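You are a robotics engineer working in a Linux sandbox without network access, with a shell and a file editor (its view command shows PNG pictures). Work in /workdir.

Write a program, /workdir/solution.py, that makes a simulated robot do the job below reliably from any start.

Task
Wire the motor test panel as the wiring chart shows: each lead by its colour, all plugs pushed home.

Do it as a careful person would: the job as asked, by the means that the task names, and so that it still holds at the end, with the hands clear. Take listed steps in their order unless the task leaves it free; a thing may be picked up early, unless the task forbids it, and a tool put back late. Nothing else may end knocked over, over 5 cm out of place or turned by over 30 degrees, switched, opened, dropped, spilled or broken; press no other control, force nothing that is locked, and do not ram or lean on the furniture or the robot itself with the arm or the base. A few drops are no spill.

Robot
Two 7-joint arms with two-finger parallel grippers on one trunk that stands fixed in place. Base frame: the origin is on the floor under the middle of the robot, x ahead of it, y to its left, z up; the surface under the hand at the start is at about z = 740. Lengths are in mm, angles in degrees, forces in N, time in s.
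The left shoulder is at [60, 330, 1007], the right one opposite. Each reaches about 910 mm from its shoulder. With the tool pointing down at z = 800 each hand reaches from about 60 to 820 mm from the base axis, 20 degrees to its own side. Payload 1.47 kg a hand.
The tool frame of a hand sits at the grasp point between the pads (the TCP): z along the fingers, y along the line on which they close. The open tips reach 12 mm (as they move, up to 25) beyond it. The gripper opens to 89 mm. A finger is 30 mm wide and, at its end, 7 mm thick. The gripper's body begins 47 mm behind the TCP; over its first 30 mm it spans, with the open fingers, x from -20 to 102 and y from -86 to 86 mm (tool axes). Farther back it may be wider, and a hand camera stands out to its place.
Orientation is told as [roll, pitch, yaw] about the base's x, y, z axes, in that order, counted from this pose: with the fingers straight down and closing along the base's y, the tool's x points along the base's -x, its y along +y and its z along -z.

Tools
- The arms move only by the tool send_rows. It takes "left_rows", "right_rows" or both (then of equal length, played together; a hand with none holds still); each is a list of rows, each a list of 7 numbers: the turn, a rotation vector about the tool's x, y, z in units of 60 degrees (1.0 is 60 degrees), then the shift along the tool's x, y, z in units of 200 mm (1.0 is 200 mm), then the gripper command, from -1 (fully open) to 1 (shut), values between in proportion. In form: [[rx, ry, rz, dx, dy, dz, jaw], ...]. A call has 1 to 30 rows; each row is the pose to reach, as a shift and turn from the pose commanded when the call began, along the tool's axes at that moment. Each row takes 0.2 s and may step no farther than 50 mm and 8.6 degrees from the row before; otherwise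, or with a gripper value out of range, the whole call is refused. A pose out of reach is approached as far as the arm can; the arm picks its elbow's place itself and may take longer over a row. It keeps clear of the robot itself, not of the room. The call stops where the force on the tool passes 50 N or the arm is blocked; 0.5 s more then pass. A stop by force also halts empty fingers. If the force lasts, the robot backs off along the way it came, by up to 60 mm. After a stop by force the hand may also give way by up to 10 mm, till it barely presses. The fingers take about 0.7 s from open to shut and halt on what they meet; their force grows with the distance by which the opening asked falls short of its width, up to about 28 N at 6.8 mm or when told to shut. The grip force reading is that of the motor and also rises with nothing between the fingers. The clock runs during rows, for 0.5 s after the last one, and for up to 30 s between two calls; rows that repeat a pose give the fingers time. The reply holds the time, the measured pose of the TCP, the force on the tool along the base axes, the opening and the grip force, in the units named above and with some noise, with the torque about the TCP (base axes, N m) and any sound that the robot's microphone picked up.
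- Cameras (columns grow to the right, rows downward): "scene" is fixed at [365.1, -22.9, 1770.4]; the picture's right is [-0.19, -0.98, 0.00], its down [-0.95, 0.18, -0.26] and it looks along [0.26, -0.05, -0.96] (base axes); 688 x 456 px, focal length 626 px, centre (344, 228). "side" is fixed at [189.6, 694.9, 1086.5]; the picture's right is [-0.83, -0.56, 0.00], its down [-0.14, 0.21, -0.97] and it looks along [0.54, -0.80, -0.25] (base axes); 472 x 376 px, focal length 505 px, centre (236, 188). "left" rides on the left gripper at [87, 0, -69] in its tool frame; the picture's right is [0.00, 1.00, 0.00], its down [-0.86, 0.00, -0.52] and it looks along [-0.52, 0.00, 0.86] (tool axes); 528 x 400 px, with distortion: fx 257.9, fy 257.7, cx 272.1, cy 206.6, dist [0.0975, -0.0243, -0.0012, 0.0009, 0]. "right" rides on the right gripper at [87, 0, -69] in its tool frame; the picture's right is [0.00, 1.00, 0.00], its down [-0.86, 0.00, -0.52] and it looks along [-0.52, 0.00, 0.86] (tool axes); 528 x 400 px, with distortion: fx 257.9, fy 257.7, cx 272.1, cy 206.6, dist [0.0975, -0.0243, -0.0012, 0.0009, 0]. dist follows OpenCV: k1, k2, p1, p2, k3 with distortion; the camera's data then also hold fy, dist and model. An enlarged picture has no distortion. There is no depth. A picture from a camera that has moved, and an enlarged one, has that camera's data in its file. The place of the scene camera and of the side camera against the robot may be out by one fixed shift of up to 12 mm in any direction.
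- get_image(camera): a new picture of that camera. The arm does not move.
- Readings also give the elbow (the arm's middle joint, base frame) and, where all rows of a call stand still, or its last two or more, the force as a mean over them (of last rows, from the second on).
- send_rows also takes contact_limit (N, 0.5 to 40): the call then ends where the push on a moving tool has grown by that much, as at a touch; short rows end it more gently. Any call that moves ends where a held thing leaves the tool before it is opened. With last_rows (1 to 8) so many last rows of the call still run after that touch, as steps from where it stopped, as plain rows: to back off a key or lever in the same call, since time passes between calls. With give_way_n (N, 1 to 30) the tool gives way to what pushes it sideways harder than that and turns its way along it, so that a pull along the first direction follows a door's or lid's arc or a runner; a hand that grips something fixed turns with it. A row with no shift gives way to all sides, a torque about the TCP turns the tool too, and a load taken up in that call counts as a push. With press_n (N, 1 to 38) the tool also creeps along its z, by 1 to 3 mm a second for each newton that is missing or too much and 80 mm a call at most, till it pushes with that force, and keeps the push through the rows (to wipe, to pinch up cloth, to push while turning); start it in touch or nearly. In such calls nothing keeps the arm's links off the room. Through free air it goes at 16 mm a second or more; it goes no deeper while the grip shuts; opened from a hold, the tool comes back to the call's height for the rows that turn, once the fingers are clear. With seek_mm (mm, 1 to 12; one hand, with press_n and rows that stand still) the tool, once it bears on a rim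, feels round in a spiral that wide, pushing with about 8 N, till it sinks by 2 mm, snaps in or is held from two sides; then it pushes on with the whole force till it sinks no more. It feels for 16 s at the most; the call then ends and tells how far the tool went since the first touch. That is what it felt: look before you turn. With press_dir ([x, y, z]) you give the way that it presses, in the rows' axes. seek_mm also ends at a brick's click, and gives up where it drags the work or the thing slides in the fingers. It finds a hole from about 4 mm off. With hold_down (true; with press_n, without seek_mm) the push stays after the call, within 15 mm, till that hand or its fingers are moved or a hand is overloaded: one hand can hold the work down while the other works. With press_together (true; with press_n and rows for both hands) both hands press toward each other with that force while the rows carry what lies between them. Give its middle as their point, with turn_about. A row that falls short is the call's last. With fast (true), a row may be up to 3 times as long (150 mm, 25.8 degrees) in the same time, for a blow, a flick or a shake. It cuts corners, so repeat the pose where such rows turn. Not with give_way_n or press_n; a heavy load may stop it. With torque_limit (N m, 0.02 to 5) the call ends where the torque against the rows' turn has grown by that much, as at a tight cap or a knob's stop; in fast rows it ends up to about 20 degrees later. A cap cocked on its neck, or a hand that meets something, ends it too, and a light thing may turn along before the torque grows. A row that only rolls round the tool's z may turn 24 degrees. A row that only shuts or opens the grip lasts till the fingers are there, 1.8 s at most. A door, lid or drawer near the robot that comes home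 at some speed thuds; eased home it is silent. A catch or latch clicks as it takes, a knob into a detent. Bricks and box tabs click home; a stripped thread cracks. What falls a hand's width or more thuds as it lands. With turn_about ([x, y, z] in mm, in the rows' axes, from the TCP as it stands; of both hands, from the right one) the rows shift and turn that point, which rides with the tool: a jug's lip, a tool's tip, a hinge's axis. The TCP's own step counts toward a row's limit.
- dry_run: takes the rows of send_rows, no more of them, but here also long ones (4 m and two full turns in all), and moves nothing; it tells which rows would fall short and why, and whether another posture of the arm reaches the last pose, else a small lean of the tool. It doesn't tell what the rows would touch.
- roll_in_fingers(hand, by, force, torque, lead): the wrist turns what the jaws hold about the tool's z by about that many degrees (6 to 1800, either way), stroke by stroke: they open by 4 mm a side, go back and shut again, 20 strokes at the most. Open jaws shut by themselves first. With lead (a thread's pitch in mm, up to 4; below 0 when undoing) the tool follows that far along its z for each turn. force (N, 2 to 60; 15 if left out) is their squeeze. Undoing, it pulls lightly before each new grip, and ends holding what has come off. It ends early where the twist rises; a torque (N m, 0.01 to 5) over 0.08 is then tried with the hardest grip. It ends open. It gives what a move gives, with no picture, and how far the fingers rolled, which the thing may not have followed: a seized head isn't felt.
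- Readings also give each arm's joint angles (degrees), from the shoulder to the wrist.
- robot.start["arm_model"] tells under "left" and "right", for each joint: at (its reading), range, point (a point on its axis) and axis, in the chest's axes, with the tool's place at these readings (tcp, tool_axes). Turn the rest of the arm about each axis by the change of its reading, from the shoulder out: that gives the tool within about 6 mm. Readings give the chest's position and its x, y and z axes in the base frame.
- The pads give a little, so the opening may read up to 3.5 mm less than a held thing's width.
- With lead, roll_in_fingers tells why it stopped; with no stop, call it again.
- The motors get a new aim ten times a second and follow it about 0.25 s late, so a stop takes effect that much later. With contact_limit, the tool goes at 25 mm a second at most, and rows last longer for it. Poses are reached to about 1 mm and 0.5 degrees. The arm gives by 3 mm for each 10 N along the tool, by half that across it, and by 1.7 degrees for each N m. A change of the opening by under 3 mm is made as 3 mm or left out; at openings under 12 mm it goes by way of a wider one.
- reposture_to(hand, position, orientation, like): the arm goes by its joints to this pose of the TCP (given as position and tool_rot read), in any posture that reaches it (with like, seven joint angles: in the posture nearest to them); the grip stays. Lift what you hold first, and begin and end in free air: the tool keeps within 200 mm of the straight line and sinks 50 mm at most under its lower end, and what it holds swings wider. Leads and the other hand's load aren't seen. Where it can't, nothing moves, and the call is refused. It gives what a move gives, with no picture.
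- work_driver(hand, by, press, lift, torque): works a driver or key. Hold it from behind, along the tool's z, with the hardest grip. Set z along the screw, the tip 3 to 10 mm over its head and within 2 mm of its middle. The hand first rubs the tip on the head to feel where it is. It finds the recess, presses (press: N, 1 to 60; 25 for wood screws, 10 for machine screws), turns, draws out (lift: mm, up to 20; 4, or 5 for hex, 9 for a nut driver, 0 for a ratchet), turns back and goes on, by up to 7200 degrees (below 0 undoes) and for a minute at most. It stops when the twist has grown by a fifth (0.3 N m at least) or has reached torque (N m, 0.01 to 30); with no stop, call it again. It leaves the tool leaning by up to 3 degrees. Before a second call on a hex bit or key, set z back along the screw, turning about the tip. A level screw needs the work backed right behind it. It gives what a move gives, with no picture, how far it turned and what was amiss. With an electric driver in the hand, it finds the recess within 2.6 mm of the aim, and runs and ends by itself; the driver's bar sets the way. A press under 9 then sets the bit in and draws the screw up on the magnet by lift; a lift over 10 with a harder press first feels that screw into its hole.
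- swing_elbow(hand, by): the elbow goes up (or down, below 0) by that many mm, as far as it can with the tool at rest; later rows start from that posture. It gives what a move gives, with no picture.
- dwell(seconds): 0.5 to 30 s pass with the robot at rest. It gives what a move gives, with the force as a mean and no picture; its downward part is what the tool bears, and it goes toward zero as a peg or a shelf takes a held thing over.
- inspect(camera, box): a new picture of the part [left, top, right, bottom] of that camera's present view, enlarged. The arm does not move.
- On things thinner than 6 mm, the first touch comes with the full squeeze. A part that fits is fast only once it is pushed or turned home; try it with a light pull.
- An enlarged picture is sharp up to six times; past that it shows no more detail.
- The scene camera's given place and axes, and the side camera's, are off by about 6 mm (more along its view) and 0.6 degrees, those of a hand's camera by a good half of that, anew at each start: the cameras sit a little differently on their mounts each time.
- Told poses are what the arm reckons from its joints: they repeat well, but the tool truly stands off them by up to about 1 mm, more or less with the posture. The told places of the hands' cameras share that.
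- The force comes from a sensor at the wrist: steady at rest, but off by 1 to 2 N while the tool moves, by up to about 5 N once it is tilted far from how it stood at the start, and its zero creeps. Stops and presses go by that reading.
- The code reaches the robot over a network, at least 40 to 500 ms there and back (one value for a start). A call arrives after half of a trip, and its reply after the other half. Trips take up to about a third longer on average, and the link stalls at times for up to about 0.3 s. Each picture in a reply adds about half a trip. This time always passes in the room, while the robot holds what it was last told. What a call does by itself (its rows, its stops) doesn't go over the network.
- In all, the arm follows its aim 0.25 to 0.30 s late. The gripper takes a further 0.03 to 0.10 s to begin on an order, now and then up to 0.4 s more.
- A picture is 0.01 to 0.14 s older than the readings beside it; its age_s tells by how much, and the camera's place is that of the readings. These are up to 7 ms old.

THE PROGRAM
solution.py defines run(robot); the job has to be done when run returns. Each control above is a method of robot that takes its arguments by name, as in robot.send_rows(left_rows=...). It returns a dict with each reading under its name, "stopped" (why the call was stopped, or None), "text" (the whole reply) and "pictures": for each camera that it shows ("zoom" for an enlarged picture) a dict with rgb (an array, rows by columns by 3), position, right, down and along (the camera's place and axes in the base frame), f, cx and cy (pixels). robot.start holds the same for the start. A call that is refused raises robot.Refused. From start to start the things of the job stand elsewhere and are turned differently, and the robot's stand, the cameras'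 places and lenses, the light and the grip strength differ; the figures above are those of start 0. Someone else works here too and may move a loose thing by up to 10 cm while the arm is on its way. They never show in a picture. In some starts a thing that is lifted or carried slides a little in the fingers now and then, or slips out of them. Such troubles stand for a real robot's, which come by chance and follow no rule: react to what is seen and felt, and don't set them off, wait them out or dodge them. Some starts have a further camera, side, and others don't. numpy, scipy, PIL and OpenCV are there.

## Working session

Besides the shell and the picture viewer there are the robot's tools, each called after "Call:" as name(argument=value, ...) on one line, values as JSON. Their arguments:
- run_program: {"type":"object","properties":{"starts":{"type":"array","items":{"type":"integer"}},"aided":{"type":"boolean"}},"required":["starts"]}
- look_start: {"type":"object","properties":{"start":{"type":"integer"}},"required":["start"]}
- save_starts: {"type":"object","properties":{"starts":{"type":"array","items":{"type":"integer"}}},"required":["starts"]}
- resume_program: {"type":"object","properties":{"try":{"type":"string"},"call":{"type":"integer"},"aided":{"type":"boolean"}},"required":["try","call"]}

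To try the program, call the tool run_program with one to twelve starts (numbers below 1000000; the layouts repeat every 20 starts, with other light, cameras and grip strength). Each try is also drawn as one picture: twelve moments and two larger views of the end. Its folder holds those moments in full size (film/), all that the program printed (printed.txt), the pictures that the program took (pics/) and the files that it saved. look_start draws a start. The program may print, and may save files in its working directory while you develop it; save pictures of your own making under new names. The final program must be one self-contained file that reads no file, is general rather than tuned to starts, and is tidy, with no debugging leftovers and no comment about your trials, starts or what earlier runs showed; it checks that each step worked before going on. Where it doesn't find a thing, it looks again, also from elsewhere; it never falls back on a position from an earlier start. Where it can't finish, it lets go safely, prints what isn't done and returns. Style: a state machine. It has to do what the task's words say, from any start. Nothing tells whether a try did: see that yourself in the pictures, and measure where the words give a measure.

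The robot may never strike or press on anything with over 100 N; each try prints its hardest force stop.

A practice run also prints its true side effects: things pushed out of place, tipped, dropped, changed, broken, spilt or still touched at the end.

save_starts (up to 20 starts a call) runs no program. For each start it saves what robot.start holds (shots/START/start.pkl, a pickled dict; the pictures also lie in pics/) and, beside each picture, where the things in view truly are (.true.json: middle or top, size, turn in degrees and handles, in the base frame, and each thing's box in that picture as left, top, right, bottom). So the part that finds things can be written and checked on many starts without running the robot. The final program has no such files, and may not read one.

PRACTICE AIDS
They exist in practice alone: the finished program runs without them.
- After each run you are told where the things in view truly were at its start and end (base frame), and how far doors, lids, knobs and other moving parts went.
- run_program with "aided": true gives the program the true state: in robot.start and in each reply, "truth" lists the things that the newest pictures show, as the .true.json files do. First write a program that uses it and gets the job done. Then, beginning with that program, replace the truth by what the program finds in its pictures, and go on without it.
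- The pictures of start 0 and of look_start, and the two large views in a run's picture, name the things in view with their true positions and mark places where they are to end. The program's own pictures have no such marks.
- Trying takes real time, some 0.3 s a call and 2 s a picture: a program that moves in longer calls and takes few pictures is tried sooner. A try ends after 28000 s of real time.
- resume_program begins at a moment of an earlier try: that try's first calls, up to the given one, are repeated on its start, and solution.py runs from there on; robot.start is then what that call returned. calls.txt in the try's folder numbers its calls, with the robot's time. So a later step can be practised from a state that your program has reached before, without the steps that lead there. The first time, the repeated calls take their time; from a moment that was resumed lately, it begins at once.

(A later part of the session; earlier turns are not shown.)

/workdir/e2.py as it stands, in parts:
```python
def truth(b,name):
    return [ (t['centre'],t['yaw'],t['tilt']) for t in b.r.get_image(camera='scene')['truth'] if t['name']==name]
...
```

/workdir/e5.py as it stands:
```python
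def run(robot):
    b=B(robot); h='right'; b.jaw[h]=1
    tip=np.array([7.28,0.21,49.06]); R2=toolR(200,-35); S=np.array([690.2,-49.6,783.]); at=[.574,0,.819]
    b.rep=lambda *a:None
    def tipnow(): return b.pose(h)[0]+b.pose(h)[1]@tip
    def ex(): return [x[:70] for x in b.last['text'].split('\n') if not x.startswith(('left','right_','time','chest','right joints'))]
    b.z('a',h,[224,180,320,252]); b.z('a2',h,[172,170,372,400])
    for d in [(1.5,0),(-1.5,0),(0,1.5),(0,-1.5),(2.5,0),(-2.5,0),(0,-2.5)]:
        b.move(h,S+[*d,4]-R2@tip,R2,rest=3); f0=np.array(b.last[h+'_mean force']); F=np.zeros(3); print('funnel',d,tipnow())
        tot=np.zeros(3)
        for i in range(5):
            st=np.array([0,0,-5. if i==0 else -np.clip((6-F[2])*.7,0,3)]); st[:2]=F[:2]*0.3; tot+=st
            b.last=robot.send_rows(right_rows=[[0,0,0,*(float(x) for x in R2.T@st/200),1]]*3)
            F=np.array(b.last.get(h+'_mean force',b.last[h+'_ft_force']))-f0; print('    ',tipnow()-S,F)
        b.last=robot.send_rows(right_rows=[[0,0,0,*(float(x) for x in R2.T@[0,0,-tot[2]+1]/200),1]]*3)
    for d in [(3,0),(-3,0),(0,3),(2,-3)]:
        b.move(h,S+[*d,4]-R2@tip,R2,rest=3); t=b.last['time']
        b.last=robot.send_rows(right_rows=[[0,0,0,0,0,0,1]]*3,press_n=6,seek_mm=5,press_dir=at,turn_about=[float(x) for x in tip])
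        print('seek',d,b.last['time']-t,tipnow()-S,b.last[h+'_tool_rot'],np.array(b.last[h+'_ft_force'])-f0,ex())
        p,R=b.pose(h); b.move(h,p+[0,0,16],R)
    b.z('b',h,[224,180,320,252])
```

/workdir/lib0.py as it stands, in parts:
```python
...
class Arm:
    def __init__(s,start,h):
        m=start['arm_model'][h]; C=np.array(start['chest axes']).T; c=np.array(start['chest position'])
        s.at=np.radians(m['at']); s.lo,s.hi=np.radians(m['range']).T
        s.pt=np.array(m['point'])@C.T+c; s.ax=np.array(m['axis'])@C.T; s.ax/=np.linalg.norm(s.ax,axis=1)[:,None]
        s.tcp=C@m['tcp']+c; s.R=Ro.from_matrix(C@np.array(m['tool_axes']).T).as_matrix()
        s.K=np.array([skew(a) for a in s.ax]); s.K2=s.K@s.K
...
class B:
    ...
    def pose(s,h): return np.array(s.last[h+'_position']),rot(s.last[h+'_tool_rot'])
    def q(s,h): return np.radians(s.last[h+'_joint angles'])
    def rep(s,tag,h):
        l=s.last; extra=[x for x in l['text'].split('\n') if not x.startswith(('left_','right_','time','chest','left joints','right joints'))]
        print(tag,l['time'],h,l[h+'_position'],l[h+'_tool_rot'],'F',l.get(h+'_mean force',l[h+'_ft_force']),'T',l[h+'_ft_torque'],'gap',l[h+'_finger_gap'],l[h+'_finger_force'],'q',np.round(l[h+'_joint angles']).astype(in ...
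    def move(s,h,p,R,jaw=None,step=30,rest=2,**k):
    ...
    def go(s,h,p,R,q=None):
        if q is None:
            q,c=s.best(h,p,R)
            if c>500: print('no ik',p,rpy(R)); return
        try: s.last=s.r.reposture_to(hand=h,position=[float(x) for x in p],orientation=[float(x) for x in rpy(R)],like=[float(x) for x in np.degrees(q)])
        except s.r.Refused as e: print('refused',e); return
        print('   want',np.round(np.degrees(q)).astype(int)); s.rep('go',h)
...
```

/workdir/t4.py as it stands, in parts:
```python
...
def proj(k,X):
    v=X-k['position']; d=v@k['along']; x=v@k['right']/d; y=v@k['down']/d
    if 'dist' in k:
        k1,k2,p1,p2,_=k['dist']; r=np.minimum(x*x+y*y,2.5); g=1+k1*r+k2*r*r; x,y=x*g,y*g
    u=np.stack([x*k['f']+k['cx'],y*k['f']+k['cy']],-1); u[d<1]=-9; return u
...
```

View /workdir/v/m.png

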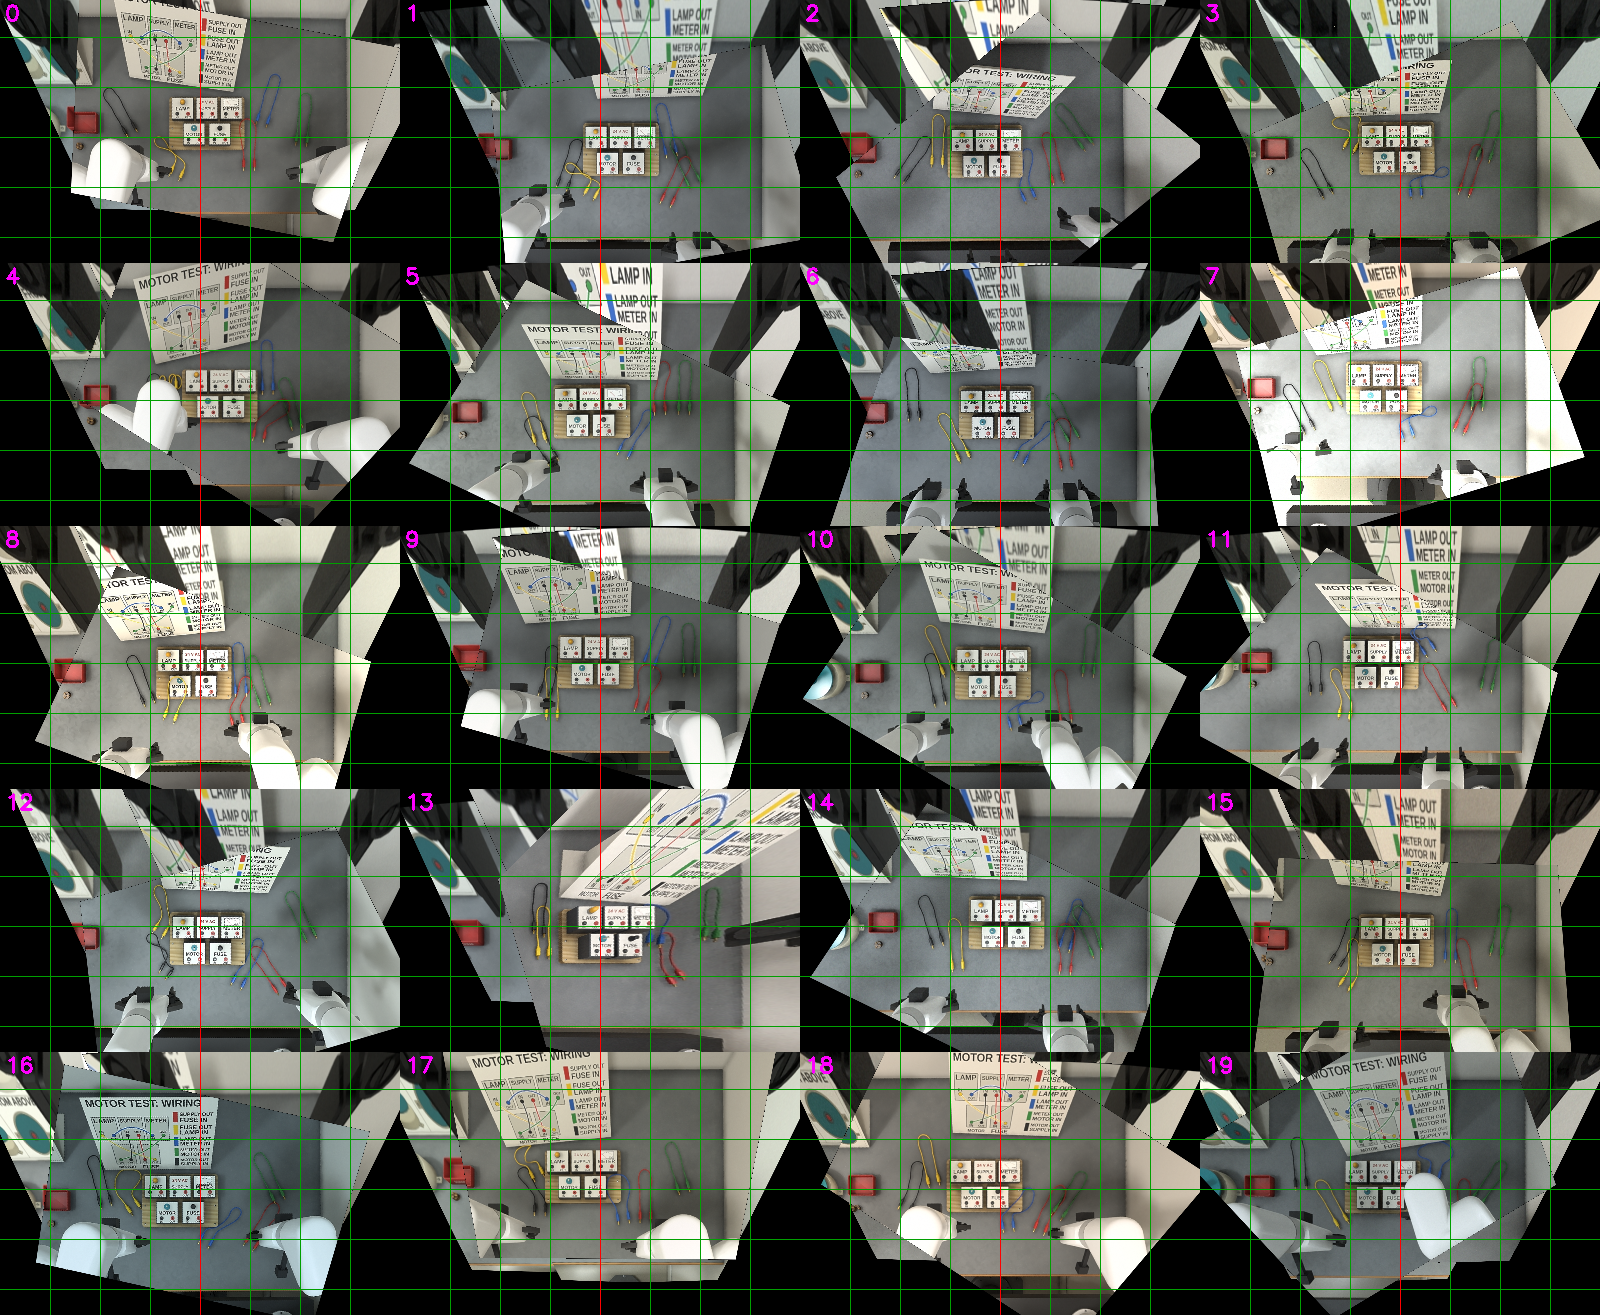

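```bash
mkdir -p /workdir/src; cd /workdir/src; cat > a_head.py <<'E'
"""Wire the motor test panel as its chart shows.

A state machine.  The hand cameras find the panel and the plugs.  A lying plug is taken with
a leaning hand, so that it stands upright once the hand has swung over; a plug that can't be
taken like that is first laid out on the free bench.  Each plug is then felt into its socket
and pushed till it snaps home.  Lengths are in mm, forces in N, angles in degrees (joint
angles in radians).
"""
from dataclasses import dataclass, field

import cv2
import numpy as np
from scipy.optimize import least_squares, minimize
from scipy.spatial.transform import Rotation

# The chart: each lead's two sockets.
WIRING = {
    "red": ("SUPPLY OUT", "FUSE IN"),
    "blue": ("METER IN", "LAMP OUT"),
    "black": ("SUPPLY IN", "MOTOR OUT"),
    "yellow": ("LAMP IN", "FUSE OUT"),
    "green": ("METER OUT", "MOTOR IN"),
}

# The panel, in its own frame: x to the back, y to the left, z = 0 on top of the sockets.
MODULES = {"LAMP": (70.5, 93.0), "SUPPLY": (70.5, 0.0), "METER": (70.5, -93.0),
           "MOTOR": (-27.5, 49.5), "FUSE": (-27.5, -49.5)}
SOCKETS = {f"{name} {pole}": np.array([x - 21.5, y + dy, 0.0])
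           for name, (x, y) in MODULES.items() for pole, dy in (("IN", 21.0), ("OUT", -21.0))}
MODULE_HALF, COLLAR_R, COLLAR_H = 42.0, 7.0, 3.0
BOARD_X, BOARD_Y, BOARD_TOP, BENCH_TOP = (-86.0, 126.0), 148.0, -33.0, -45.0
KNOBS = {"LAMP": (12.0, 24.0), "MOTOR": (4.0, 14.0), "FUSE": (10.0, 11.0)}  # radius, top

# The part of the bench that the arms keep to, in the panel's frame.
FRONT_EDGE, RIGHT_WALL, LEFT_CLUTTER = -340.0, -560.0, 410.0

# A lead; stations along a plug are counted from the tip of its pin.
PIN_END, BODY_END, PLUG_END = 16.0, 44.0, 54.0
PIN_R, BODY_R, CORD_R, CORD_LENGTH = 2.0, 6.0, 2.0, 350.0

# The hand, in the tool frame.
PAD_HALF, PAD_TIP, FULL_GAP = 16.0, 24.7, 88.8
CAMERA_AT = np.array([87.0, 0.0, -69.0])
CAMERA_TILT = 31.0

UP = np.array([0.0, 0.0, 1.0])
HAND_DOWN = np.diag([-1.0, 1.0, -1.0])


def unit(v):
    return v / np.linalg.norm(v, axis=-1, keepdims=True)


def level(heading):
    """The level unit vector with this heading."""
    a = np.radians(heading)
    return np.stack([np.cos(a), np.sin(a), np.zeros_like(a)], -1)


def heading_of(v):
    return float(np.degrees(np.arctan2(v[1], v[0])))


def wrap(angle):
    return (angle + 180.0) % 360.0 - 180.0


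def tool_axes(heading, tilt):
    """Tool axes with the camera's side to this heading and the fingers tilted that way."""
    heading, tilt = np.broadcast_arrays(np.asarray(heading, float), np.radians(tilt))
    out, sin, cos = level(heading), np.sin(tilt)[..., None], np.cos(tilt)[..., None]
    x, z = out * cos + UP * sin, out * sin - UP * cos
    return np.stack([x, np.cross(z, x), z], -1)


def turn(vector):
    """The rotation matrix of a rotation vector in degrees."""
    return Rotation.from_rotvec(vector, degrees=True).as_matrix()


def floats(values):
    return [float(v) for v in values]


class Panel:
    """Where the panel stands."""

    def __init__(self, x, y, z, yaw):
        self.pose = np.array([x, y, z, yaw], float)
        self.origin, self.axes = self.pose[:3], turn([0, 0, yaw])
        self.bench = z + BENCH_TOP

    def to_base(self, points):
        return np.asarray(points, float) @ self.axes.T + self.origin

    def to_own(self, points):
        return (points - self.origin) @ self.axes

    def socket(self, name):
        return self.to_base(SOCKETS[name])


E
cat > b_motion.py <<'E'
# ---------------------------------------------------------------- arms and obstacles

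class Chain:
    """The kinematics of one arm, for many postures at once."""

    def __init__(self, start, side):
        model = start["arm_model"][side]
        chest, origin = np.array(start["chest axes"]).T, np.array(start["chest position"])
        self.zero = np.radians(model["at"])
        self.low, self.high = np.radians(model["range"]).T
        self.points = np.array(model["point"]) @ chest.T + origin
        self.axes = unit(np.array(model["axis"]) @ chest.T)
        self.tcp = chest @ model["tcp"] + origin
        self.tool = Rotation.from_matrix(chest @ np.array(model["tool_axes"]).T).as_matrix()
        self.skew = np.array([np.cross(np.eye(3), axis) for axis in self.axes])

    def forward(self, q):
        """TCP, tool axes, joint places and joint axes of the postures q."""
        change = np.atleast_2d(q) - self.zero
        n = len(change)
        R, shift = np.tile(np.eye(3), (n, 1, 1)), np.zeros((n, 3))
        places, axes = np.empty((n, 7, 3)), np.empty((n, 7, 3))
        for j, K in enumerate(self.skew):
            places[:, j], axes[:, j] = R @ self.points[j] + shift, R @ self.axes[j]
            angle = change[:, j, None, None]
            R = R @ (np.eye(3) + np.sin(angle) * K + (1 - np.cos(angle)) * (K @ K))
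            shift = places[:, j] - R @ self.points[j]
        return R @ self.tcp + shift, R @ self.tool, places, axes

    def solve(self, p, R, q, rounds=40, ease=0.0):
        """Postures near q for the poses p, R, and which of them get there.

        With ease, the spare joint motion lifts the elbow and leaves the joints' ends."""
        q = np.array(np.atleast_2d(q), float)
        low, high = self.low + 0.1, self.high - 0.1
        for k in range(rounds + 1):
            tcp, tool, places, axes = self.forward(q)
            miss = np.hstack([(p - tcp) / 300,
                              Rotation.from_matrix(R @ tool.transpose(0, 2, 1)).as_rotvec()])
            if k == rounds:
                return q, np.linalg.norm(miss, axis=1) < 3e-3
            J = np.concatenate([np.cross(axes, tcp[:, None] - places) / 300, axes], 2)
            wish = np.zeros_like(q)
            if ease and k < rounds - 2:
                wish = np.maximum(0, low + 0.6 - q) - np.maximum(0, q - high + 0.6)
                lift = np.cross(axes[:, :3], places[:, 3:4] - places[:, :3])[:, :, 2] / 300
                sag = np.clip((places[:, 0, 2] + 200 - places[:, 3, 2]) / 300, 0, 1)
                wish[:, :3] += lift * sag[:, None]
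                wish *= ease
            rest = miss - np.einsum("nji,nj->ni", J, wish)
            gain = np.linalg.solve(J.transpose(0, 2, 1) @ J + 5e-4 * np.eye(6), rest[..., None])
            step = wish + (J @ gain)[..., 0]
            step *= np.minimum(1, 0.4 / (np.abs(step).max(1) + 1e-9))[:, None]
            q = np.clip(q + step, low, high)

    def strain(self, q):
        """How awkward postures are: joints near their ends, a low elbow, a stretched arm."""
        q = np.atleast_2d(q)
        places = self.forward(q)[2]
        room = np.degrees(np.minimum(q - self.low, self.high - q))
        reach = np.linalg.norm(places[:, 5] - places[:, 0], axis=1)
        return ((np.maximum(0, 28 - room) / 12) ** 2).sum(1) \
            + (np.maximum(0, places[:, 0, 2] + 140 - places[:, 3, 2]) / 90) ** 2 \
            + (np.maximum(0, reach - 620) / 15) ** 2

    def balls(self, places):
        """Balls that cover the arm between shoulder and wrist."""
        shoulder, elbow, wrist = places[:, 0:1], places[:, 3:4], places[:, 5:6]
        upper = shoulder + np.array([0.65, 1.0])[:, None] * (elbow - shoulder)
        fore = elbow + np.array([0.25, 0.5, 0.75, 1.0])[:, None] * (wrist - elbow)
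        return np.concatenate([upper, fore], 1), np.array([75.0, 70, 75, 75, 65, 58])


def finger_balls(gap):
    """Small balls along the rims of the finger tips: x, y, z and radius in the tool frame."""
    tip = PAD_TIP - 13.0 * (gap / FULL_GAP) ** 3
    rim = [(x, tip - 3.5) for x in (-12.5, -6, 0, 6, 12.5)]
    rim += [(x, tip - back) for x in (-12.5, 12.5) for back in (11, 20, 32)]
    balls = [(x, s * (gap / 2 + 3.5), z, 3.5) for x, z in rim for s in (-1, 1)]
    balls += [(0, s * (gap / 2 + 6.5), tip - back, 7.5) for back in (21, 34) for s in (-1, 1)]
    return np.array(balls)


def body_balls(gap):
    """Balls that cover the gripper's body, its linkage, its camera and the flange."""
    paired = [(0, gap / 2 + 14, -26, 15), (0, 47 + gap / 3, -58, 13), (0, 26, -70, 29),
              (0, 22, -105, 34), (0, 14, -140, 40), (-45, 9, -96, 17), (-45, 9, -117, 17)]
    single = [(93, 0, -86, 20), (70, 0, -105, 8), (50, 0, -118, 8),
              (0, 0, -180, 41), (0, 0, -220, 41), (0, 0, -255, 43)]
    return np.array([(x, s * y, z, r) for x, y, z, r in paired for s in (-1, 1)] + single, float)


def box_distance(points, boxes):
    """The distance from points to the nearest of some boxes (low corner, high corner)."""
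    best = np.full(points.shape[:-1], np.inf)
    for low, high in boxes:
        out = np.maximum(np.asarray(low) - points, points - np.asarray(high))
        inside = np.minimum(out.max(-1), 0)
        best = np.minimum(best, np.sqrt((np.maximum(out, 0) ** 2).sum(-1)) + inside)
    return best


class Room:
    """What the arms have to keep clear of."""

    def __init__(self, panel, filled=()):
        self.panel, self.filled = panel, list(filled)
        h = MODULE_HALF
        self.low = [((BOARD_X[0], -BOARD_Y, -99), (BOARD_X[1], BOARD_Y, BOARD_TOP))]
        self.low += [((x - h, y - h, -99), (x + h, y + h, -COLLAR_H)) for x, y in MODULES.values()]
        for name, (r, top) in KNOBS.items():
            x, y = MODULES[name]
            self.low.append(((x + 23 - r, y - r, -9), (x + 23 + r, y + r, top)))
        self.cords = []
        for name in self.filled:
            at = SOCKETS[name]
            self.low.append((at - [7, 7, 5], at + [7, 7, PLUG_END - PIN_END + 6]))
            self.cords.append((at - [35, 35, 0], at + [35, 35, 80]))
        self.tall = [((-2000, -2000, -999), (2000, RIGHT_WALL, 2000)),
                     ((-150, LEFT_CLUTTER, -99), (40, 2000, BENCH_TOP + 45)),
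                     ((-200, LEFT_CLUTTER + 140, -99), (40, 2000, BENCH_TOP + 260)),
                     ((40, LEFT_CLUTTER + 20, -99), (2000, 2000, BENCH_TOP + 340))]

    def distance(self, points):
        """From points in the base frame to everything solid but the bench top."""
        own = self.panel.to_own(points)
        x, y, z = own[..., 0], own[..., 1], own[..., 2] - BENCH_TOP
        chart = np.maximum.reduce([0.906 * (BOARD_X[1] - x) + 0.423 * z, z - 290,
                                   -270 - y, y - 370])
        best = np.minimum(chart, box_distance(own, self.tall))
        near = (z < 190) & (np.abs(x) < 230) & (np.abs(y) < 260)
        best[near] = np.minimum(best[near], box_distance(own[near], self.low))
        return best

    def ball_room(self, p, R, balls, bench=True):
        """The least clearance of balls that ride with tools at the poses p, R."""
        points = p[:, None] + balls[:, :3] @ R.transpose(0, 2, 1)
        gaps = self.distance(points)
        if bench:
            gaps = np.minimum(gaps, points[..., 2] - self.panel.bench)
        return (gaps - balls[:, 3]).min(1)

    def among_cords(self, p, R, balls):
        """How deep such balls reach in among the cords that arch over the plugs."""
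        if not self.cords:
            return np.zeros(len(p))
        points = self.panel.to_own(p[:, None] + balls[:, :3] @ R.transpose(0, 2, 1))
        return np.maximum(0, balls[:, 3] - box_distance(points, self.cords)).max(1)


class Arm:
    """One arm of the robot: its readings, its moves and the planning of its postures."""

    def __init__(self, link, side):
        self.link, self.side = link, side
        self.sign = 1 if side == "left" else -1
        self.chain = Chain(link.last, side)
        self.random = np.random.default_rng(1)
        self.jaw, self.other = -1.0, None
        self.mount = np.zeros(6)  # how the camera sits off its told place: shift, turn

    # Readings

    def read(self, name):
        return np.array(self.link.last[f"{self.side}_{name}"], float)

    @property
    def pose(self):
        rot = Rotation.from_euler("xyz", self.read("tool_rot"), degrees=True).as_matrix()
        return self.read("position"), rot @ HAND_DOWN

    @property
    def joints(self):
        return np.radians(self.read("joint angles"))

    @property
    def gap(self):
        return float(self.read("finger_gap"))

    @property
    def force(self):
        steady = f"{self.side}_mean force" in self.link.last
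        return self.read("mean force" if steady else "ft_force")

    # Moves

    def shift(self, by, spin=(0, 0, 0), step=25.0, rest=2, **options):
        """Move the commanded pose by a shift and a turn (base axes); True if not stopped."""
        R = self.pose[1]
        by, spin = R.T @ np.asarray(by, float), R.T @ np.asarray(spin, float)
        n = int(np.ceil(max(np.linalg.norm(by) / step, np.linalg.norm(spin) / 6, 1)))
        n = min(n, 30 - rest)
        rows = [floats([*spin * k / n / 60, *by * k / n / 200, self.jaw]) for k in range(1, n + 1)]
        reply = self.link.call("send_rows", **{f"{self.side}_rows": rows + rows[-1:] * rest},
                               **options)
        return not reply["stopped"]

    def move(self, p, R=None, **options):
        """Go straight to a pose; True if not stopped."""
        here, axes = self.pose
        spin = np.zeros(3) if R is None else \
            Rotation.from_matrix(R @ axes.T).as_rotvec(degrees=True)
        return self.shift(p - here, spin, **options)

    def set_gap(self, gap):
        self.jaw = float(np.clip(1 - 2 * gap / FULL_GAP, -1, 1))
        self.shift(np.zeros(3), rest=1)

    def repose(self, q, p=None, R=None):
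        """Go by the joints to the posture q (to the pose p, R, if given)."""
        if p is None:
            p, R = (part[0] for part in self.chain.forward(q)[:2])
        angles = Rotation.from_matrix(R @ HAND_DOWN).as_euler("xyz", degrees=True)
        try:
            reply = self.link.call("reposture_to", hand=self.side, position=floats(p),
                                   orientation=floats(angles), like=floats(np.degrees(q)))
        except self.link.robot.Refused:
            return False
        return not reply["stopped"] and np.linalg.norm(self.pose[0] - p) < 10

    # Planning

    def all_balls(self, q, gap):
        """Balls over the whole arm and hand in the postures q: their places and radii."""
        p, R, places, _ = self.chain.forward(q)
        hand = np.vstack([body_balls(gap), [(0, s * (gap / 2 + 6), 4, 24) for s in (-1, 1)]])
        links, radii = self.chain.balls(places)
        return (np.concatenate([links, p[:, None] + hand[:, :3] @ R.transpose(0, 2, 1)], 1),
                np.concatenate([radii, hand[:, 3]]))

    def arm_room(self, room, q):
        """Clearance of the arm from the room, and of arm and hand from the rest of the robot."""
        points, radii = self.all_balls(q, 40.0)
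        links = points[:, :6]
        gaps = np.minimum(room.distance(links), links[..., 2] - room.panel.bench) - radii[:6]
        theirs, their_radii = self.other.all_balls(self.other.joints, self.other.gap)
        solid, solid_radii = list(theirs[0, ::2]), list(their_radii[::2] + 15)
        for arm in (self, self.other):
            solid += [arm.chain.points[0] - [0, 0, down] for down in (0, 110, 220)]
            solid_radii += [75.0] * 3
        apart = np.linalg.norm(points[:, 2::2, None] - np.array(solid), axis=-1) \
            - radii[2::2, None] - np.array(solid_radii)
        return np.minimum(gaps.min(1), apart.min((1, 2)) - 15)

    def postures(self, room, p, R, seeds=40):
        """Free postures for the poses p, R: which pose each is for, the posture, its cost."""
        p, R = np.reshape(p, (-1, 3)), np.reshape(R, (-1, 3, 3))
        which = np.repeat(np.arange(len(p)), seeds)
        q = self.random.uniform(self.chain.low, self.chain.high, (len(which), 7))
        near = np.arange(len(q)) % 3 == 0
        q[near] = self.joints + self.random.normal(0, 0.4, (near.sum(), 7))
        q[::seeds] = self.joints
        q, _ = self.chain.solve(p[which], R[which], q, 22)
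        q, reached = self.chain.solve(p[which], R[which], q, 14, ease=0.3)
        which, q = which[reached], q[reached]
        if not len(q):
            return which, q, np.zeros(0)
        clear = self.arm_room(room, q)
        cost = self.chain.strain(q) + (np.maximum(0, 70 - clear) / 30) ** 2
        return which[clear > 20], q[clear > 20], cost[clear > 20]

    def way_costs(self, room, starts, ends):
        """The costs of going straight by the joints; infinite where that isn't free."""
        starts, ends = np.broadcast_arrays(np.atleast_2d(starts), np.atleast_2d(ends))
        n = int(np.clip(np.abs(ends - starts).max() / 0.12, 6, 30))
        q = starts[:, None] + np.linspace(0, 1, n)[:, None] * (ends - starts)[:, None]
        q = q.reshape(-1, 7)
        p, R = self.chain.forward(q)[:2]
        hand = np.vstack([body_balls(self.gap), finger_balls(self.gap)[::3]])
        clear = np.minimum(room.ball_room(p, R, hand), self.arm_room(room, q) + 20).reshape(-1, n)
        needed = np.minimum(40, np.minimum(clear[:, 0], clear[:, -1]) - 4)
        cords = room.among_cords(p, R, hand + [0, 0, 0, 25]).reshape(-1, n).max(1)
        cost = np.abs(ends - starts).max(1) * 0.6 + np.linalg.norm(ends - starts, axis=1) * 0.3
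        return np.where(clear.min(1) >= needed, cost + cords / 8, np.inf)

    def route(self, room, goals, costs):
        """The best of some goal postures (its index) and the postures on the way there."""
        here = self.joints
        order = np.argsort(costs + 0.6 * np.abs(goals - here).max(1))[:14]
        total = costs[order] + self.way_costs(room, here, goals[order])
        least = (costs[order] + 1.2 * np.abs(goals[order] - here).max(1)).min()
        if total.min() < least + 1.5:
            return order[total.argmin()], [goals[order[total.argmin()]]]
        best, answer = total.min(), (order[total.argmin()], [goals[order[total.argmin()]]])
        for k in order[:4]:
            share = self.random.uniform(0.15, 0.85, (60, 1))
            via = here + share * (goals[k] - here) + self.random.normal(0, 0.45, (60, 7))
            via = np.clip(via, self.chain.low + 0.15, self.chain.high - 0.15)
            via = via[self.chain.forward(via)[0][:, 2] > room.panel.bench + 180]
            via = via[self.arm_room(room, via) > 25][:20] if len(via) else via
            if len(via):
                cost = costs[k] + 0.5 + self.way_costs(room, here, via) \
                    + self.way_costs(room, via, goals[k])
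                if cost.min() < best:
                    best, answer = cost.min(), (k, [via[cost.argmin()], goals[k]])
        return answer if np.isfinite(best) else (None, [])

    def follow(self, way, p=None, R=None):
        """Go through postures, in pieces short enough to stay on the planned way."""
        for k, goal in enumerate(way):
            start = self.joints
            pieces = max(1, int(np.ceil(np.abs(goal - start).max() / 1.7)))
            for piece in range(1, pieces + 1):
                last = piece == pieces and k == len(way) - 1
                q = start + (goal - start) * piece / pieces
                if not (self.repose(q, p, R) if last else self.repose(q)):
                    return False
        return True

    def go(self, room, p, R, extra=0.0):
        """Take the empty hand to the best of some poses; False if none can be reached."""
        p, R = np.reshape(p, (-1, 3)), np.reshape(R, (-1, 3, 3))
        extra = np.broadcast_to(extra, len(p))
        hand = np.vstack([body_balls(self.gap), finger_balls(self.gap)])
        free = np.flatnonzero(room.ball_room(p, R, hand) > 25)
        for _ in range(3 if len(free) else 0):
            which, q, cost = self.postures(room, p[free], R[free], max(12, 120 // len(free)))
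            if not len(q):
                return False
            k, way = self.route(room, q, cost + extra[free[which]])
            if way and self.follow(way, p[free[which[k]]], R[free[which[k]]]):
                return True
        return False

    def park(self, room):
        """Stand high up on the own side, out of the other arm's way."""
        spot = self.chain.points[0] + [250, self.sign * 30, 50]
        if np.linalg.norm(self.pose[0] - spot) < 5:
            return True
        headings = self.sign * np.array([0.0, 45, 90, 135, -45, -90])
        return self.go(room, np.tile(spot, (6, 1)), tool_axes(headings, 0))

    def look_at(self, room, target, distance, headings=range(0, 360, 30), slants=(0,)):
        """Aim the camera at a point from that far; slant is the view's angle to the vertical."""
        options = np.array([(h, s) for s in slants for h in headings], float)
        R = tool_axes(options[:, 0], CAMERA_TILT - options[:, 1])
        along = R @ [-np.sin(np.radians(CAMERA_TILT)), 0, np.cos(np.radians(CAMERA_TILT))]
        p = target - along * distance - R @ CAMERA_AT
        return self.go(room, p, R, np.abs(options[:, 1] - slants[0]) / 12)


class Link:
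    """The calls to the robot, and its latest readings."""

    def __init__(self, robot):
        self.robot, self.last, self.heard = robot, robot.start, ""

    def call(self, name, **arguments):
        self.last = getattr(self.robot, name)(**arguments)
        self.heard += "".join(line for line in self.last["text"].splitlines()
                              if line.startswith("heard"))
        return self.last


E
cat > c_view.py <<'E'
# ---------------------------------------------------------------- cameras

class View:
    """A picture with its camera's place."""

    def __init__(self, picture, mount=None):
        self.rgb = picture.get("rgb")
        self.told_place = np.array(picture["position"], float)
        self.told_axes = np.column_stack([picture[k] for k in ("right", "down", "along")])
        self.focal = np.array([picture["f"], picture.get("fy", picture["f"])])
        self.centre = np.array([picture["cx"], picture["cy"]]) - 0.5
        self.radial = picture["dist"][:2] if "dist" in picture else (0.0, 0.0)
        self.remount(np.zeros(6) if mount is None else mount)

    def remount(self, mount):
        self.place = self.told_place + self.told_axes @ mount[:3]
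        self.axes = self.told_axes @ turn(mount[3:])

    def project(self, points):
        own = (np.asarray(points, float) - self.place) @ self.axes
        flat = own[..., :2] / np.maximum(own[..., 2:], 1.0)
        r2 = np.minimum((flat ** 2).sum(-1, keepdims=True), 2.5)
        return flat * (1 + self.radial[0] * r2 + self.radial[1] * r2 ** 2) * self.focal + self.centre

    def sees(self, points, border=0):
        uv = self.project(points)
        return ((uv >= border) & (uv <= np.array(self.rgb.shape[1::-1]) - 1 - border)).all(-1)

    def sample(self, image, points):
        """An image of this view at some points (an array of rows by columns by 3)."""
        uv = np.clip(self.project(points), -9, 9999).astype(np.float32)
        return cv2.remap(image, uv[..., 0], uv[..., 1], cv2.INTER_LINEAR)


def plane_grid(centre, half, step):
    """Level points about a centre; the rows go along x and the columns along y."""
    xs, ys = (np.arange(-h, h + step / 2, step) for h in np.broadcast_to(half, 2))
    return centre + np.stack(np.broadcast_arrays(xs[:, None], ys[None], 0.0), -1)


class Eye:
    """The camera on a hand."""

    def __init__(self, arm):
        self.arm, self.link = arm, arm.link
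        picture = self.link.call("get_image", camera=arm.side)["pictures"][arm.side]
        self.size = np.array(picture["rgb"].shape[1::-1], float)
        self.lens = View(picture)
        p, R = arm.pose
        self.offset, self.attitude = R.T @ (self.lens.told_place - p), R.T @ self.lens.told_axes

    def shoot(self, points=None, zoom=6.0):
        """An enlarged picture that holds these points, or the whole view."""
        low, high = np.zeros(2), self.size
        p, R = self.arm.pose
        if points is not None:
            self.lens.told_place, self.lens.told_axes = p + R @ self.offset, R @ self.attitude
            self.lens.remount(self.arm.mount)
            uv = np.clip(self.lens.project(np.reshape(points, (-1, 3))), 0, self.size)
            share = np.clip((np.ptp(uv, axis=0) / self.size).max(), 1 / zoom, 1)
            half = self.size * share / 2
            middle = np.clip((uv.min(0) + uv.max(0)) / 2, half, self.size - half)
            low, high = middle - half, middle + half
        box = [int(round(v)) for v in (*low, *high)]
        reply = self.link.robot.inspect(camera=self.arm.side, box=box)
        view = View(reply["pictures"]["zoom"], self.arm.mount)
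        view.side, view.tool, view.gap = self.arm.side, (p, R), self.arm.gap
        return view


E
cat > dev.py <<'E'


# ======== DEV ========
import pickle as _pk, time as _tm
np.set_printoptions(precision=1, suppress=True, linewidth=200)
class Spy:
    """Logs calls, keeps pictures (as jpg-free png are in pics/) with readings and truth."""
    def __init__(s, robot):
        s._r=robot; s.start=dict(robot.start); s.Refused=robot.Refused; s.last=robot.start; s.n=0; s.shots=[]; s.tag=''; s.log=open('log.txt','w'); s.t0=_tm.time(); s.truth=None
    def __getattr__(s, name):
        def f(**k):
            try: r=getattr(s._r,name)(**k)
            except s._r.Refused as e:
                s.log.write(f'   REFUSED {name} {e}\n'); s.log.flush(); print('   REFUSED',name,str(e)[:200]); raise
            s.n+=1
            if 'truth' in r: s.truth=r['truth']
            if name in('inspect','get_image'):
                pic=dict(list(r['pictures'].values())[0]); rgb=pic.pop('rgb')
                pic['png']=cv2.imencode('.jpg',rgb[:,:,::-1],[1,97])[1].tobytes()
                pic.update(n=s.n,tag=s.tag,cam=k['camera'],read={a:b for a,b in s.last.items() if a not in('pictures','truth','text','arm_model')},truth=r.get('truth'),extra=dict(SPY_EXTRA))
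                with open('shots.pk','ab') as o: _pk.dump(pic,o)
                s.log.write(f'{s.n} {name} {k} [{s.tag}]\n')
                if name=='get_image' and 'left_position' not in r: r={**s.last,**r}
            else:
                s.last=r
                h=k.get('hand') or ('left' if 'left_rows' in k else 'right')
                ex=[x[:110] for x in r['text'].split('\n') if not x.startswith(('left_','right_','time','chest','left joints','right joints'))]
                o={a:b for a,b in k.items() if a not in('left_rows','right_rows','hand','position','orientation','like')}
                lk=' like_err %.0f'%np.abs(np.array(k['like'])-r[h+'_joint angles']).max() if 'like' in k else ''
                s.log.write(f"{s.n} t={r['time']} {name[:4]} {h[0]} {r[h+'_position']} {r[h+'_tool_rot']} F{np.array(r.get(h+'_mean force',r[h+'_ft_force']))} g{r[h+'_finger_gap']} q{np.round(r[h+'_joint angles']).astype(int)} el{np.round(r[h+'_elbow']).astype(int)}{lk} {o or ''} {ex or ''}\n")
            s.log.flush()
            return r
        return f
SPY_EXTRA={}
E
cat > x_collect.py <<'E'
def run(robot):
    robot=Spy(robot); link=Link(robot)
    L,Rr=Arm(link,'left'),Arm(link,'right'); L.other,Rr.other=Rr,L
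    T={}
    for t in robot.start['truth']: T.setdefault(t['name'],[]).append(t['centre'])
    eyes={a.side:Eye(a) for a in(L,Rr)}
    panel=find_panel([View(p) for p in robot.start['pictures'].values()])[0]; print(panel.pose)
    room=Room(panel); L.park(room); Rr.park(room)
    corners=panel.to_base([[x,y,0] for x in(-65,65) for y in(-128,128)])
    for arm in(L,Rr):
        sg=arm.sign
        for hs,sl,d in[((60,90,120),(0,10),270),((-60,-90,-120),(0,10),270),((150,180,210),(50,40),300),((0,30,-30),(-25,-15),270),((120,90),(45,35),300)]:
            t=_tm.time(); ok=arm.look_at(room,panel.origin,d,[sg*h for h in hs],sl); print(arm.side,hs,sl,ok,round(_tm.time()-t,1))
            if ok: robot.tag='panel'; eyes[arm.side].shoot(corners)
        for k,(tg,hs) in enumerate([([-80,sg*230,-39],range(0,360,30)),([-130,sg*200,-39],None)]):
            if hs is None:
                h0=heading_of(arm.pose[1][:,0]); hs=[h0+90,h0-90]
            ok=arm.look_at(room,panel.to_base(tg),330-k*60,hs,(k*20,10)); print('wide',ok)
            if not ok: continue
            robot.tag='wide'; v=eyes[arm.side].shoot()
            for t in robot.truth:
                if t['name'].endswith('plug') and v.sees(t['centre'],20) and sg*(t['centre'][1]-panel.origin[1])>0:
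                    robot.tag='plug'; SPY_EXTRA['t']=t
                    eyes[arm.side].shoot(np.array(t['centre'])+[[45,45,0],[-45,-45,0],[45,-45,0],[-45,45,0]])
        arm.park(room)
E
cat > d_panel.py <<'E'
def panel_pattern(step, yaw):
    """Two kernels that answer to the panel's white faces and to its red collars."""
    own = plane_grid(np.zeros(3), (160, 180), step) @ turn([0, 0, yaw])
    edge = np.min([np.abs(own[..., :2] - at).max(-1) for at in MODULES.values()], 0)
    red = np.min([np.linalg.norm(own - at, axis=-1)
                  for name, at in SOCKETS.items() if name.endswith("OUT")], 0)

    def kernel(inside, around):
        return (inside / inside.sum() - around / around.sum()).astype(np.float32)

    return (kernel(edge < MODULE_HALF - 3, (edge > MODULE_HALF) & (edge < MODULE_HALF + 9)),
            kernel(red < COLLAR_R, (red > COLLAR_R + 3) & (red < COLLAR_R + 9)))


def find_panel(views, bench=740.0):
    """Roughly where the panel stands, from the best of some views, and how well it matched."""
    step, z = 3.0, bench - BENCH_TOP
    grid = plane_grid(np.array([570.0, 0.0, z - COLLAR_H]), (390, 540), step)
    maps = []
    for view in views:
        rgb = view.sample(cv2.GaussianBlur(view.rgb, (0, 0), 0.7), grid).astype(np.float32) + 8
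        white = np.minimum(rgb.min(-1) / np.percentile(view.rgb.min(-1), 98), 1)
        red = np.clip(np.log(rgb[..., 0] / rgb[..., 1:].max(-1)) / 0.5 - 0.3, 0, 1)
        maps.append((white.astype(np.float32), red))
    best, pose = 0.0, None
    for yaw in np.arange(-30.0, 31.0, 3.0):
        kernels = panel_pattern(step, yaw)
        for pair in maps:
            faces, collars = (np.maximum(cv2.filter2D(m, -1, k, borderType=cv2.BORDER_CONSTANT), 0)
                              for m, k in zip(pair, kernels))
            score = np.sqrt(faces * collars)
            at = np.unravel_index(score.argmax(), score.shape)
            if score[at] > best:
                best, pose = float(score[at]), (*grid[at][:2], z, yaw)
    return (Panel(*pose) if pose else None), best


E
cat > /workdir/t5.py <<'E'
import pickle,time
exec(''.join(open('src/'+f).read() for f in['a_head.py','b_motion.py','c_view.py','d_panel.py']))
for i in range(20):
    s=pickle.load(open(f'shots/{i}/start.pkl','rb')); t=time.time(); o=[]
    for c,p in s['pictures'].items():
        P,sc=find_panel([View(p)]); o.append(f'{c} {P.pose[[0,1,3]].astype(int).tolist()} {sc:.2f}')
    print(i,' | '.join(o),round(time.time()-t,1))
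E
cd /workdir; python3 t5.py
```

```text
0 scene [636, -27, 0] 0.60 | right [642, -27, 0] 0.59 | left [642, -27, 0] 0.48 | side [630, -21, 0] 0.40 1.5
1 scene [537, -81, 0] 0.56 | right [543, -84, 0] 0.57 | left [546, -81, 0] 0.52 | side [531, -69, 0] 0.46 1.4
2 scene [531, 66, 0] 0.59 | right [543, 69, 0] 0.62 | left [543, 75, 0] 0.56 | side [540, 75, 0] 0.52 1.4
3 scene [543, 15, 0] 0.58 | right [540, 18, 0] 0.56 | left [540, 27, 0] 0.61 | side [540, 27, 0] 0.37 1.2
4 scene [597, -75, 0] 0.57 | right [597, -84, 0] 0.60 | left [591, -78, 0] 0.60 | side [597, -81, 0] 0.47 1.2
5 scene [543, 33, 0] 0.50 | right [540, 24, 0] 0.60 | left [543, 18, 0] 0.57 | side [543, 24, 0] 0.56 1.2
6 scene [537, 15, 0] 0.50 | right [543, 24, 0] 0.56 | left [543, 21, 0] 0.63 | side [534, 33, 0] 0.51 1.2
7 scene [636, 66, 0] 0.36 | right [642, 69, 0] 0.54 | left [639, 75, 0] 0.64 | side [642, 69, 0] 0.45 1.5
8 scene [546, 27, 0] 0.59 | right [546, 18, 0] 0.58 | left [546, 21, 0] 0.54 | side [537, 27, 0] 0.53 1.5
9 scene [588, 18, 0] 0.55 | right [594, 18, 0] 0.52 | left [591, 24, 0] 0.58 | side [579, 39, 0] 0.53 1.5
10 scene [546, 30, 0] 0.51 | right [540, 18, 0] 0.60 | left [543, 24, 0] 0.60 | side [540, 33, 0] 0.54 1.4
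11 scene [591, 78, 0] 0.51 | right [597, 78, 0] 0.57 | left [588, 75, 0] 0.45 | side [591, 75, 0] 0.49 1.5
12 scene [537, -27, 0] 0.46 | right [540, -33, 0] 0.40 | left [540, -30, 0] 0.56 | side [534, -6, 0] 0.51 1.4
13 scene [537, 18, 0] 0.56 | right [546, 24, 0] 0.50 | left [546, 24, 0] 0.56 | side [549, 21, 0] 0.51 1.5
14 scene [600, -24, 0] 0.51 | right [594, -24, 0] 0.57 | left [594, -27, 0] 0.60 | side [591, -27, 0] 0.43 1.4
15 scene [528, 18, 0] 0.56 | right [540, 24, 0] 0.63 | left [540, 24, 0] 0.61 | side [543, 15, 0] 0.59 1.4
16 scene [537, 81, 0] 0.52 | right [543, 66, 0] 0.62 | left [546, 69, 0] 0.57 | side [537, 78, 0] 0.62 1.4
17 scene [630, 69, 0] 0.60 | right [642, 69, 0] 0.44 | left [642, 63, 0] 0.44 | side [645, 69, 0] 0.48 1.5
18 scene [594, 66, 0] 0.56 | right [597, 75, 0] 0.58 | left [597, 72, 0] 0.64 | side [573, 87, 0] 0.45 1.5
19 scene [591, 69, 0] 0.44 | right [594, 69, 0] 0.57 | left [594, 78, 0] 0.58 | side [591, 90, 0] 0.49 1.5
```

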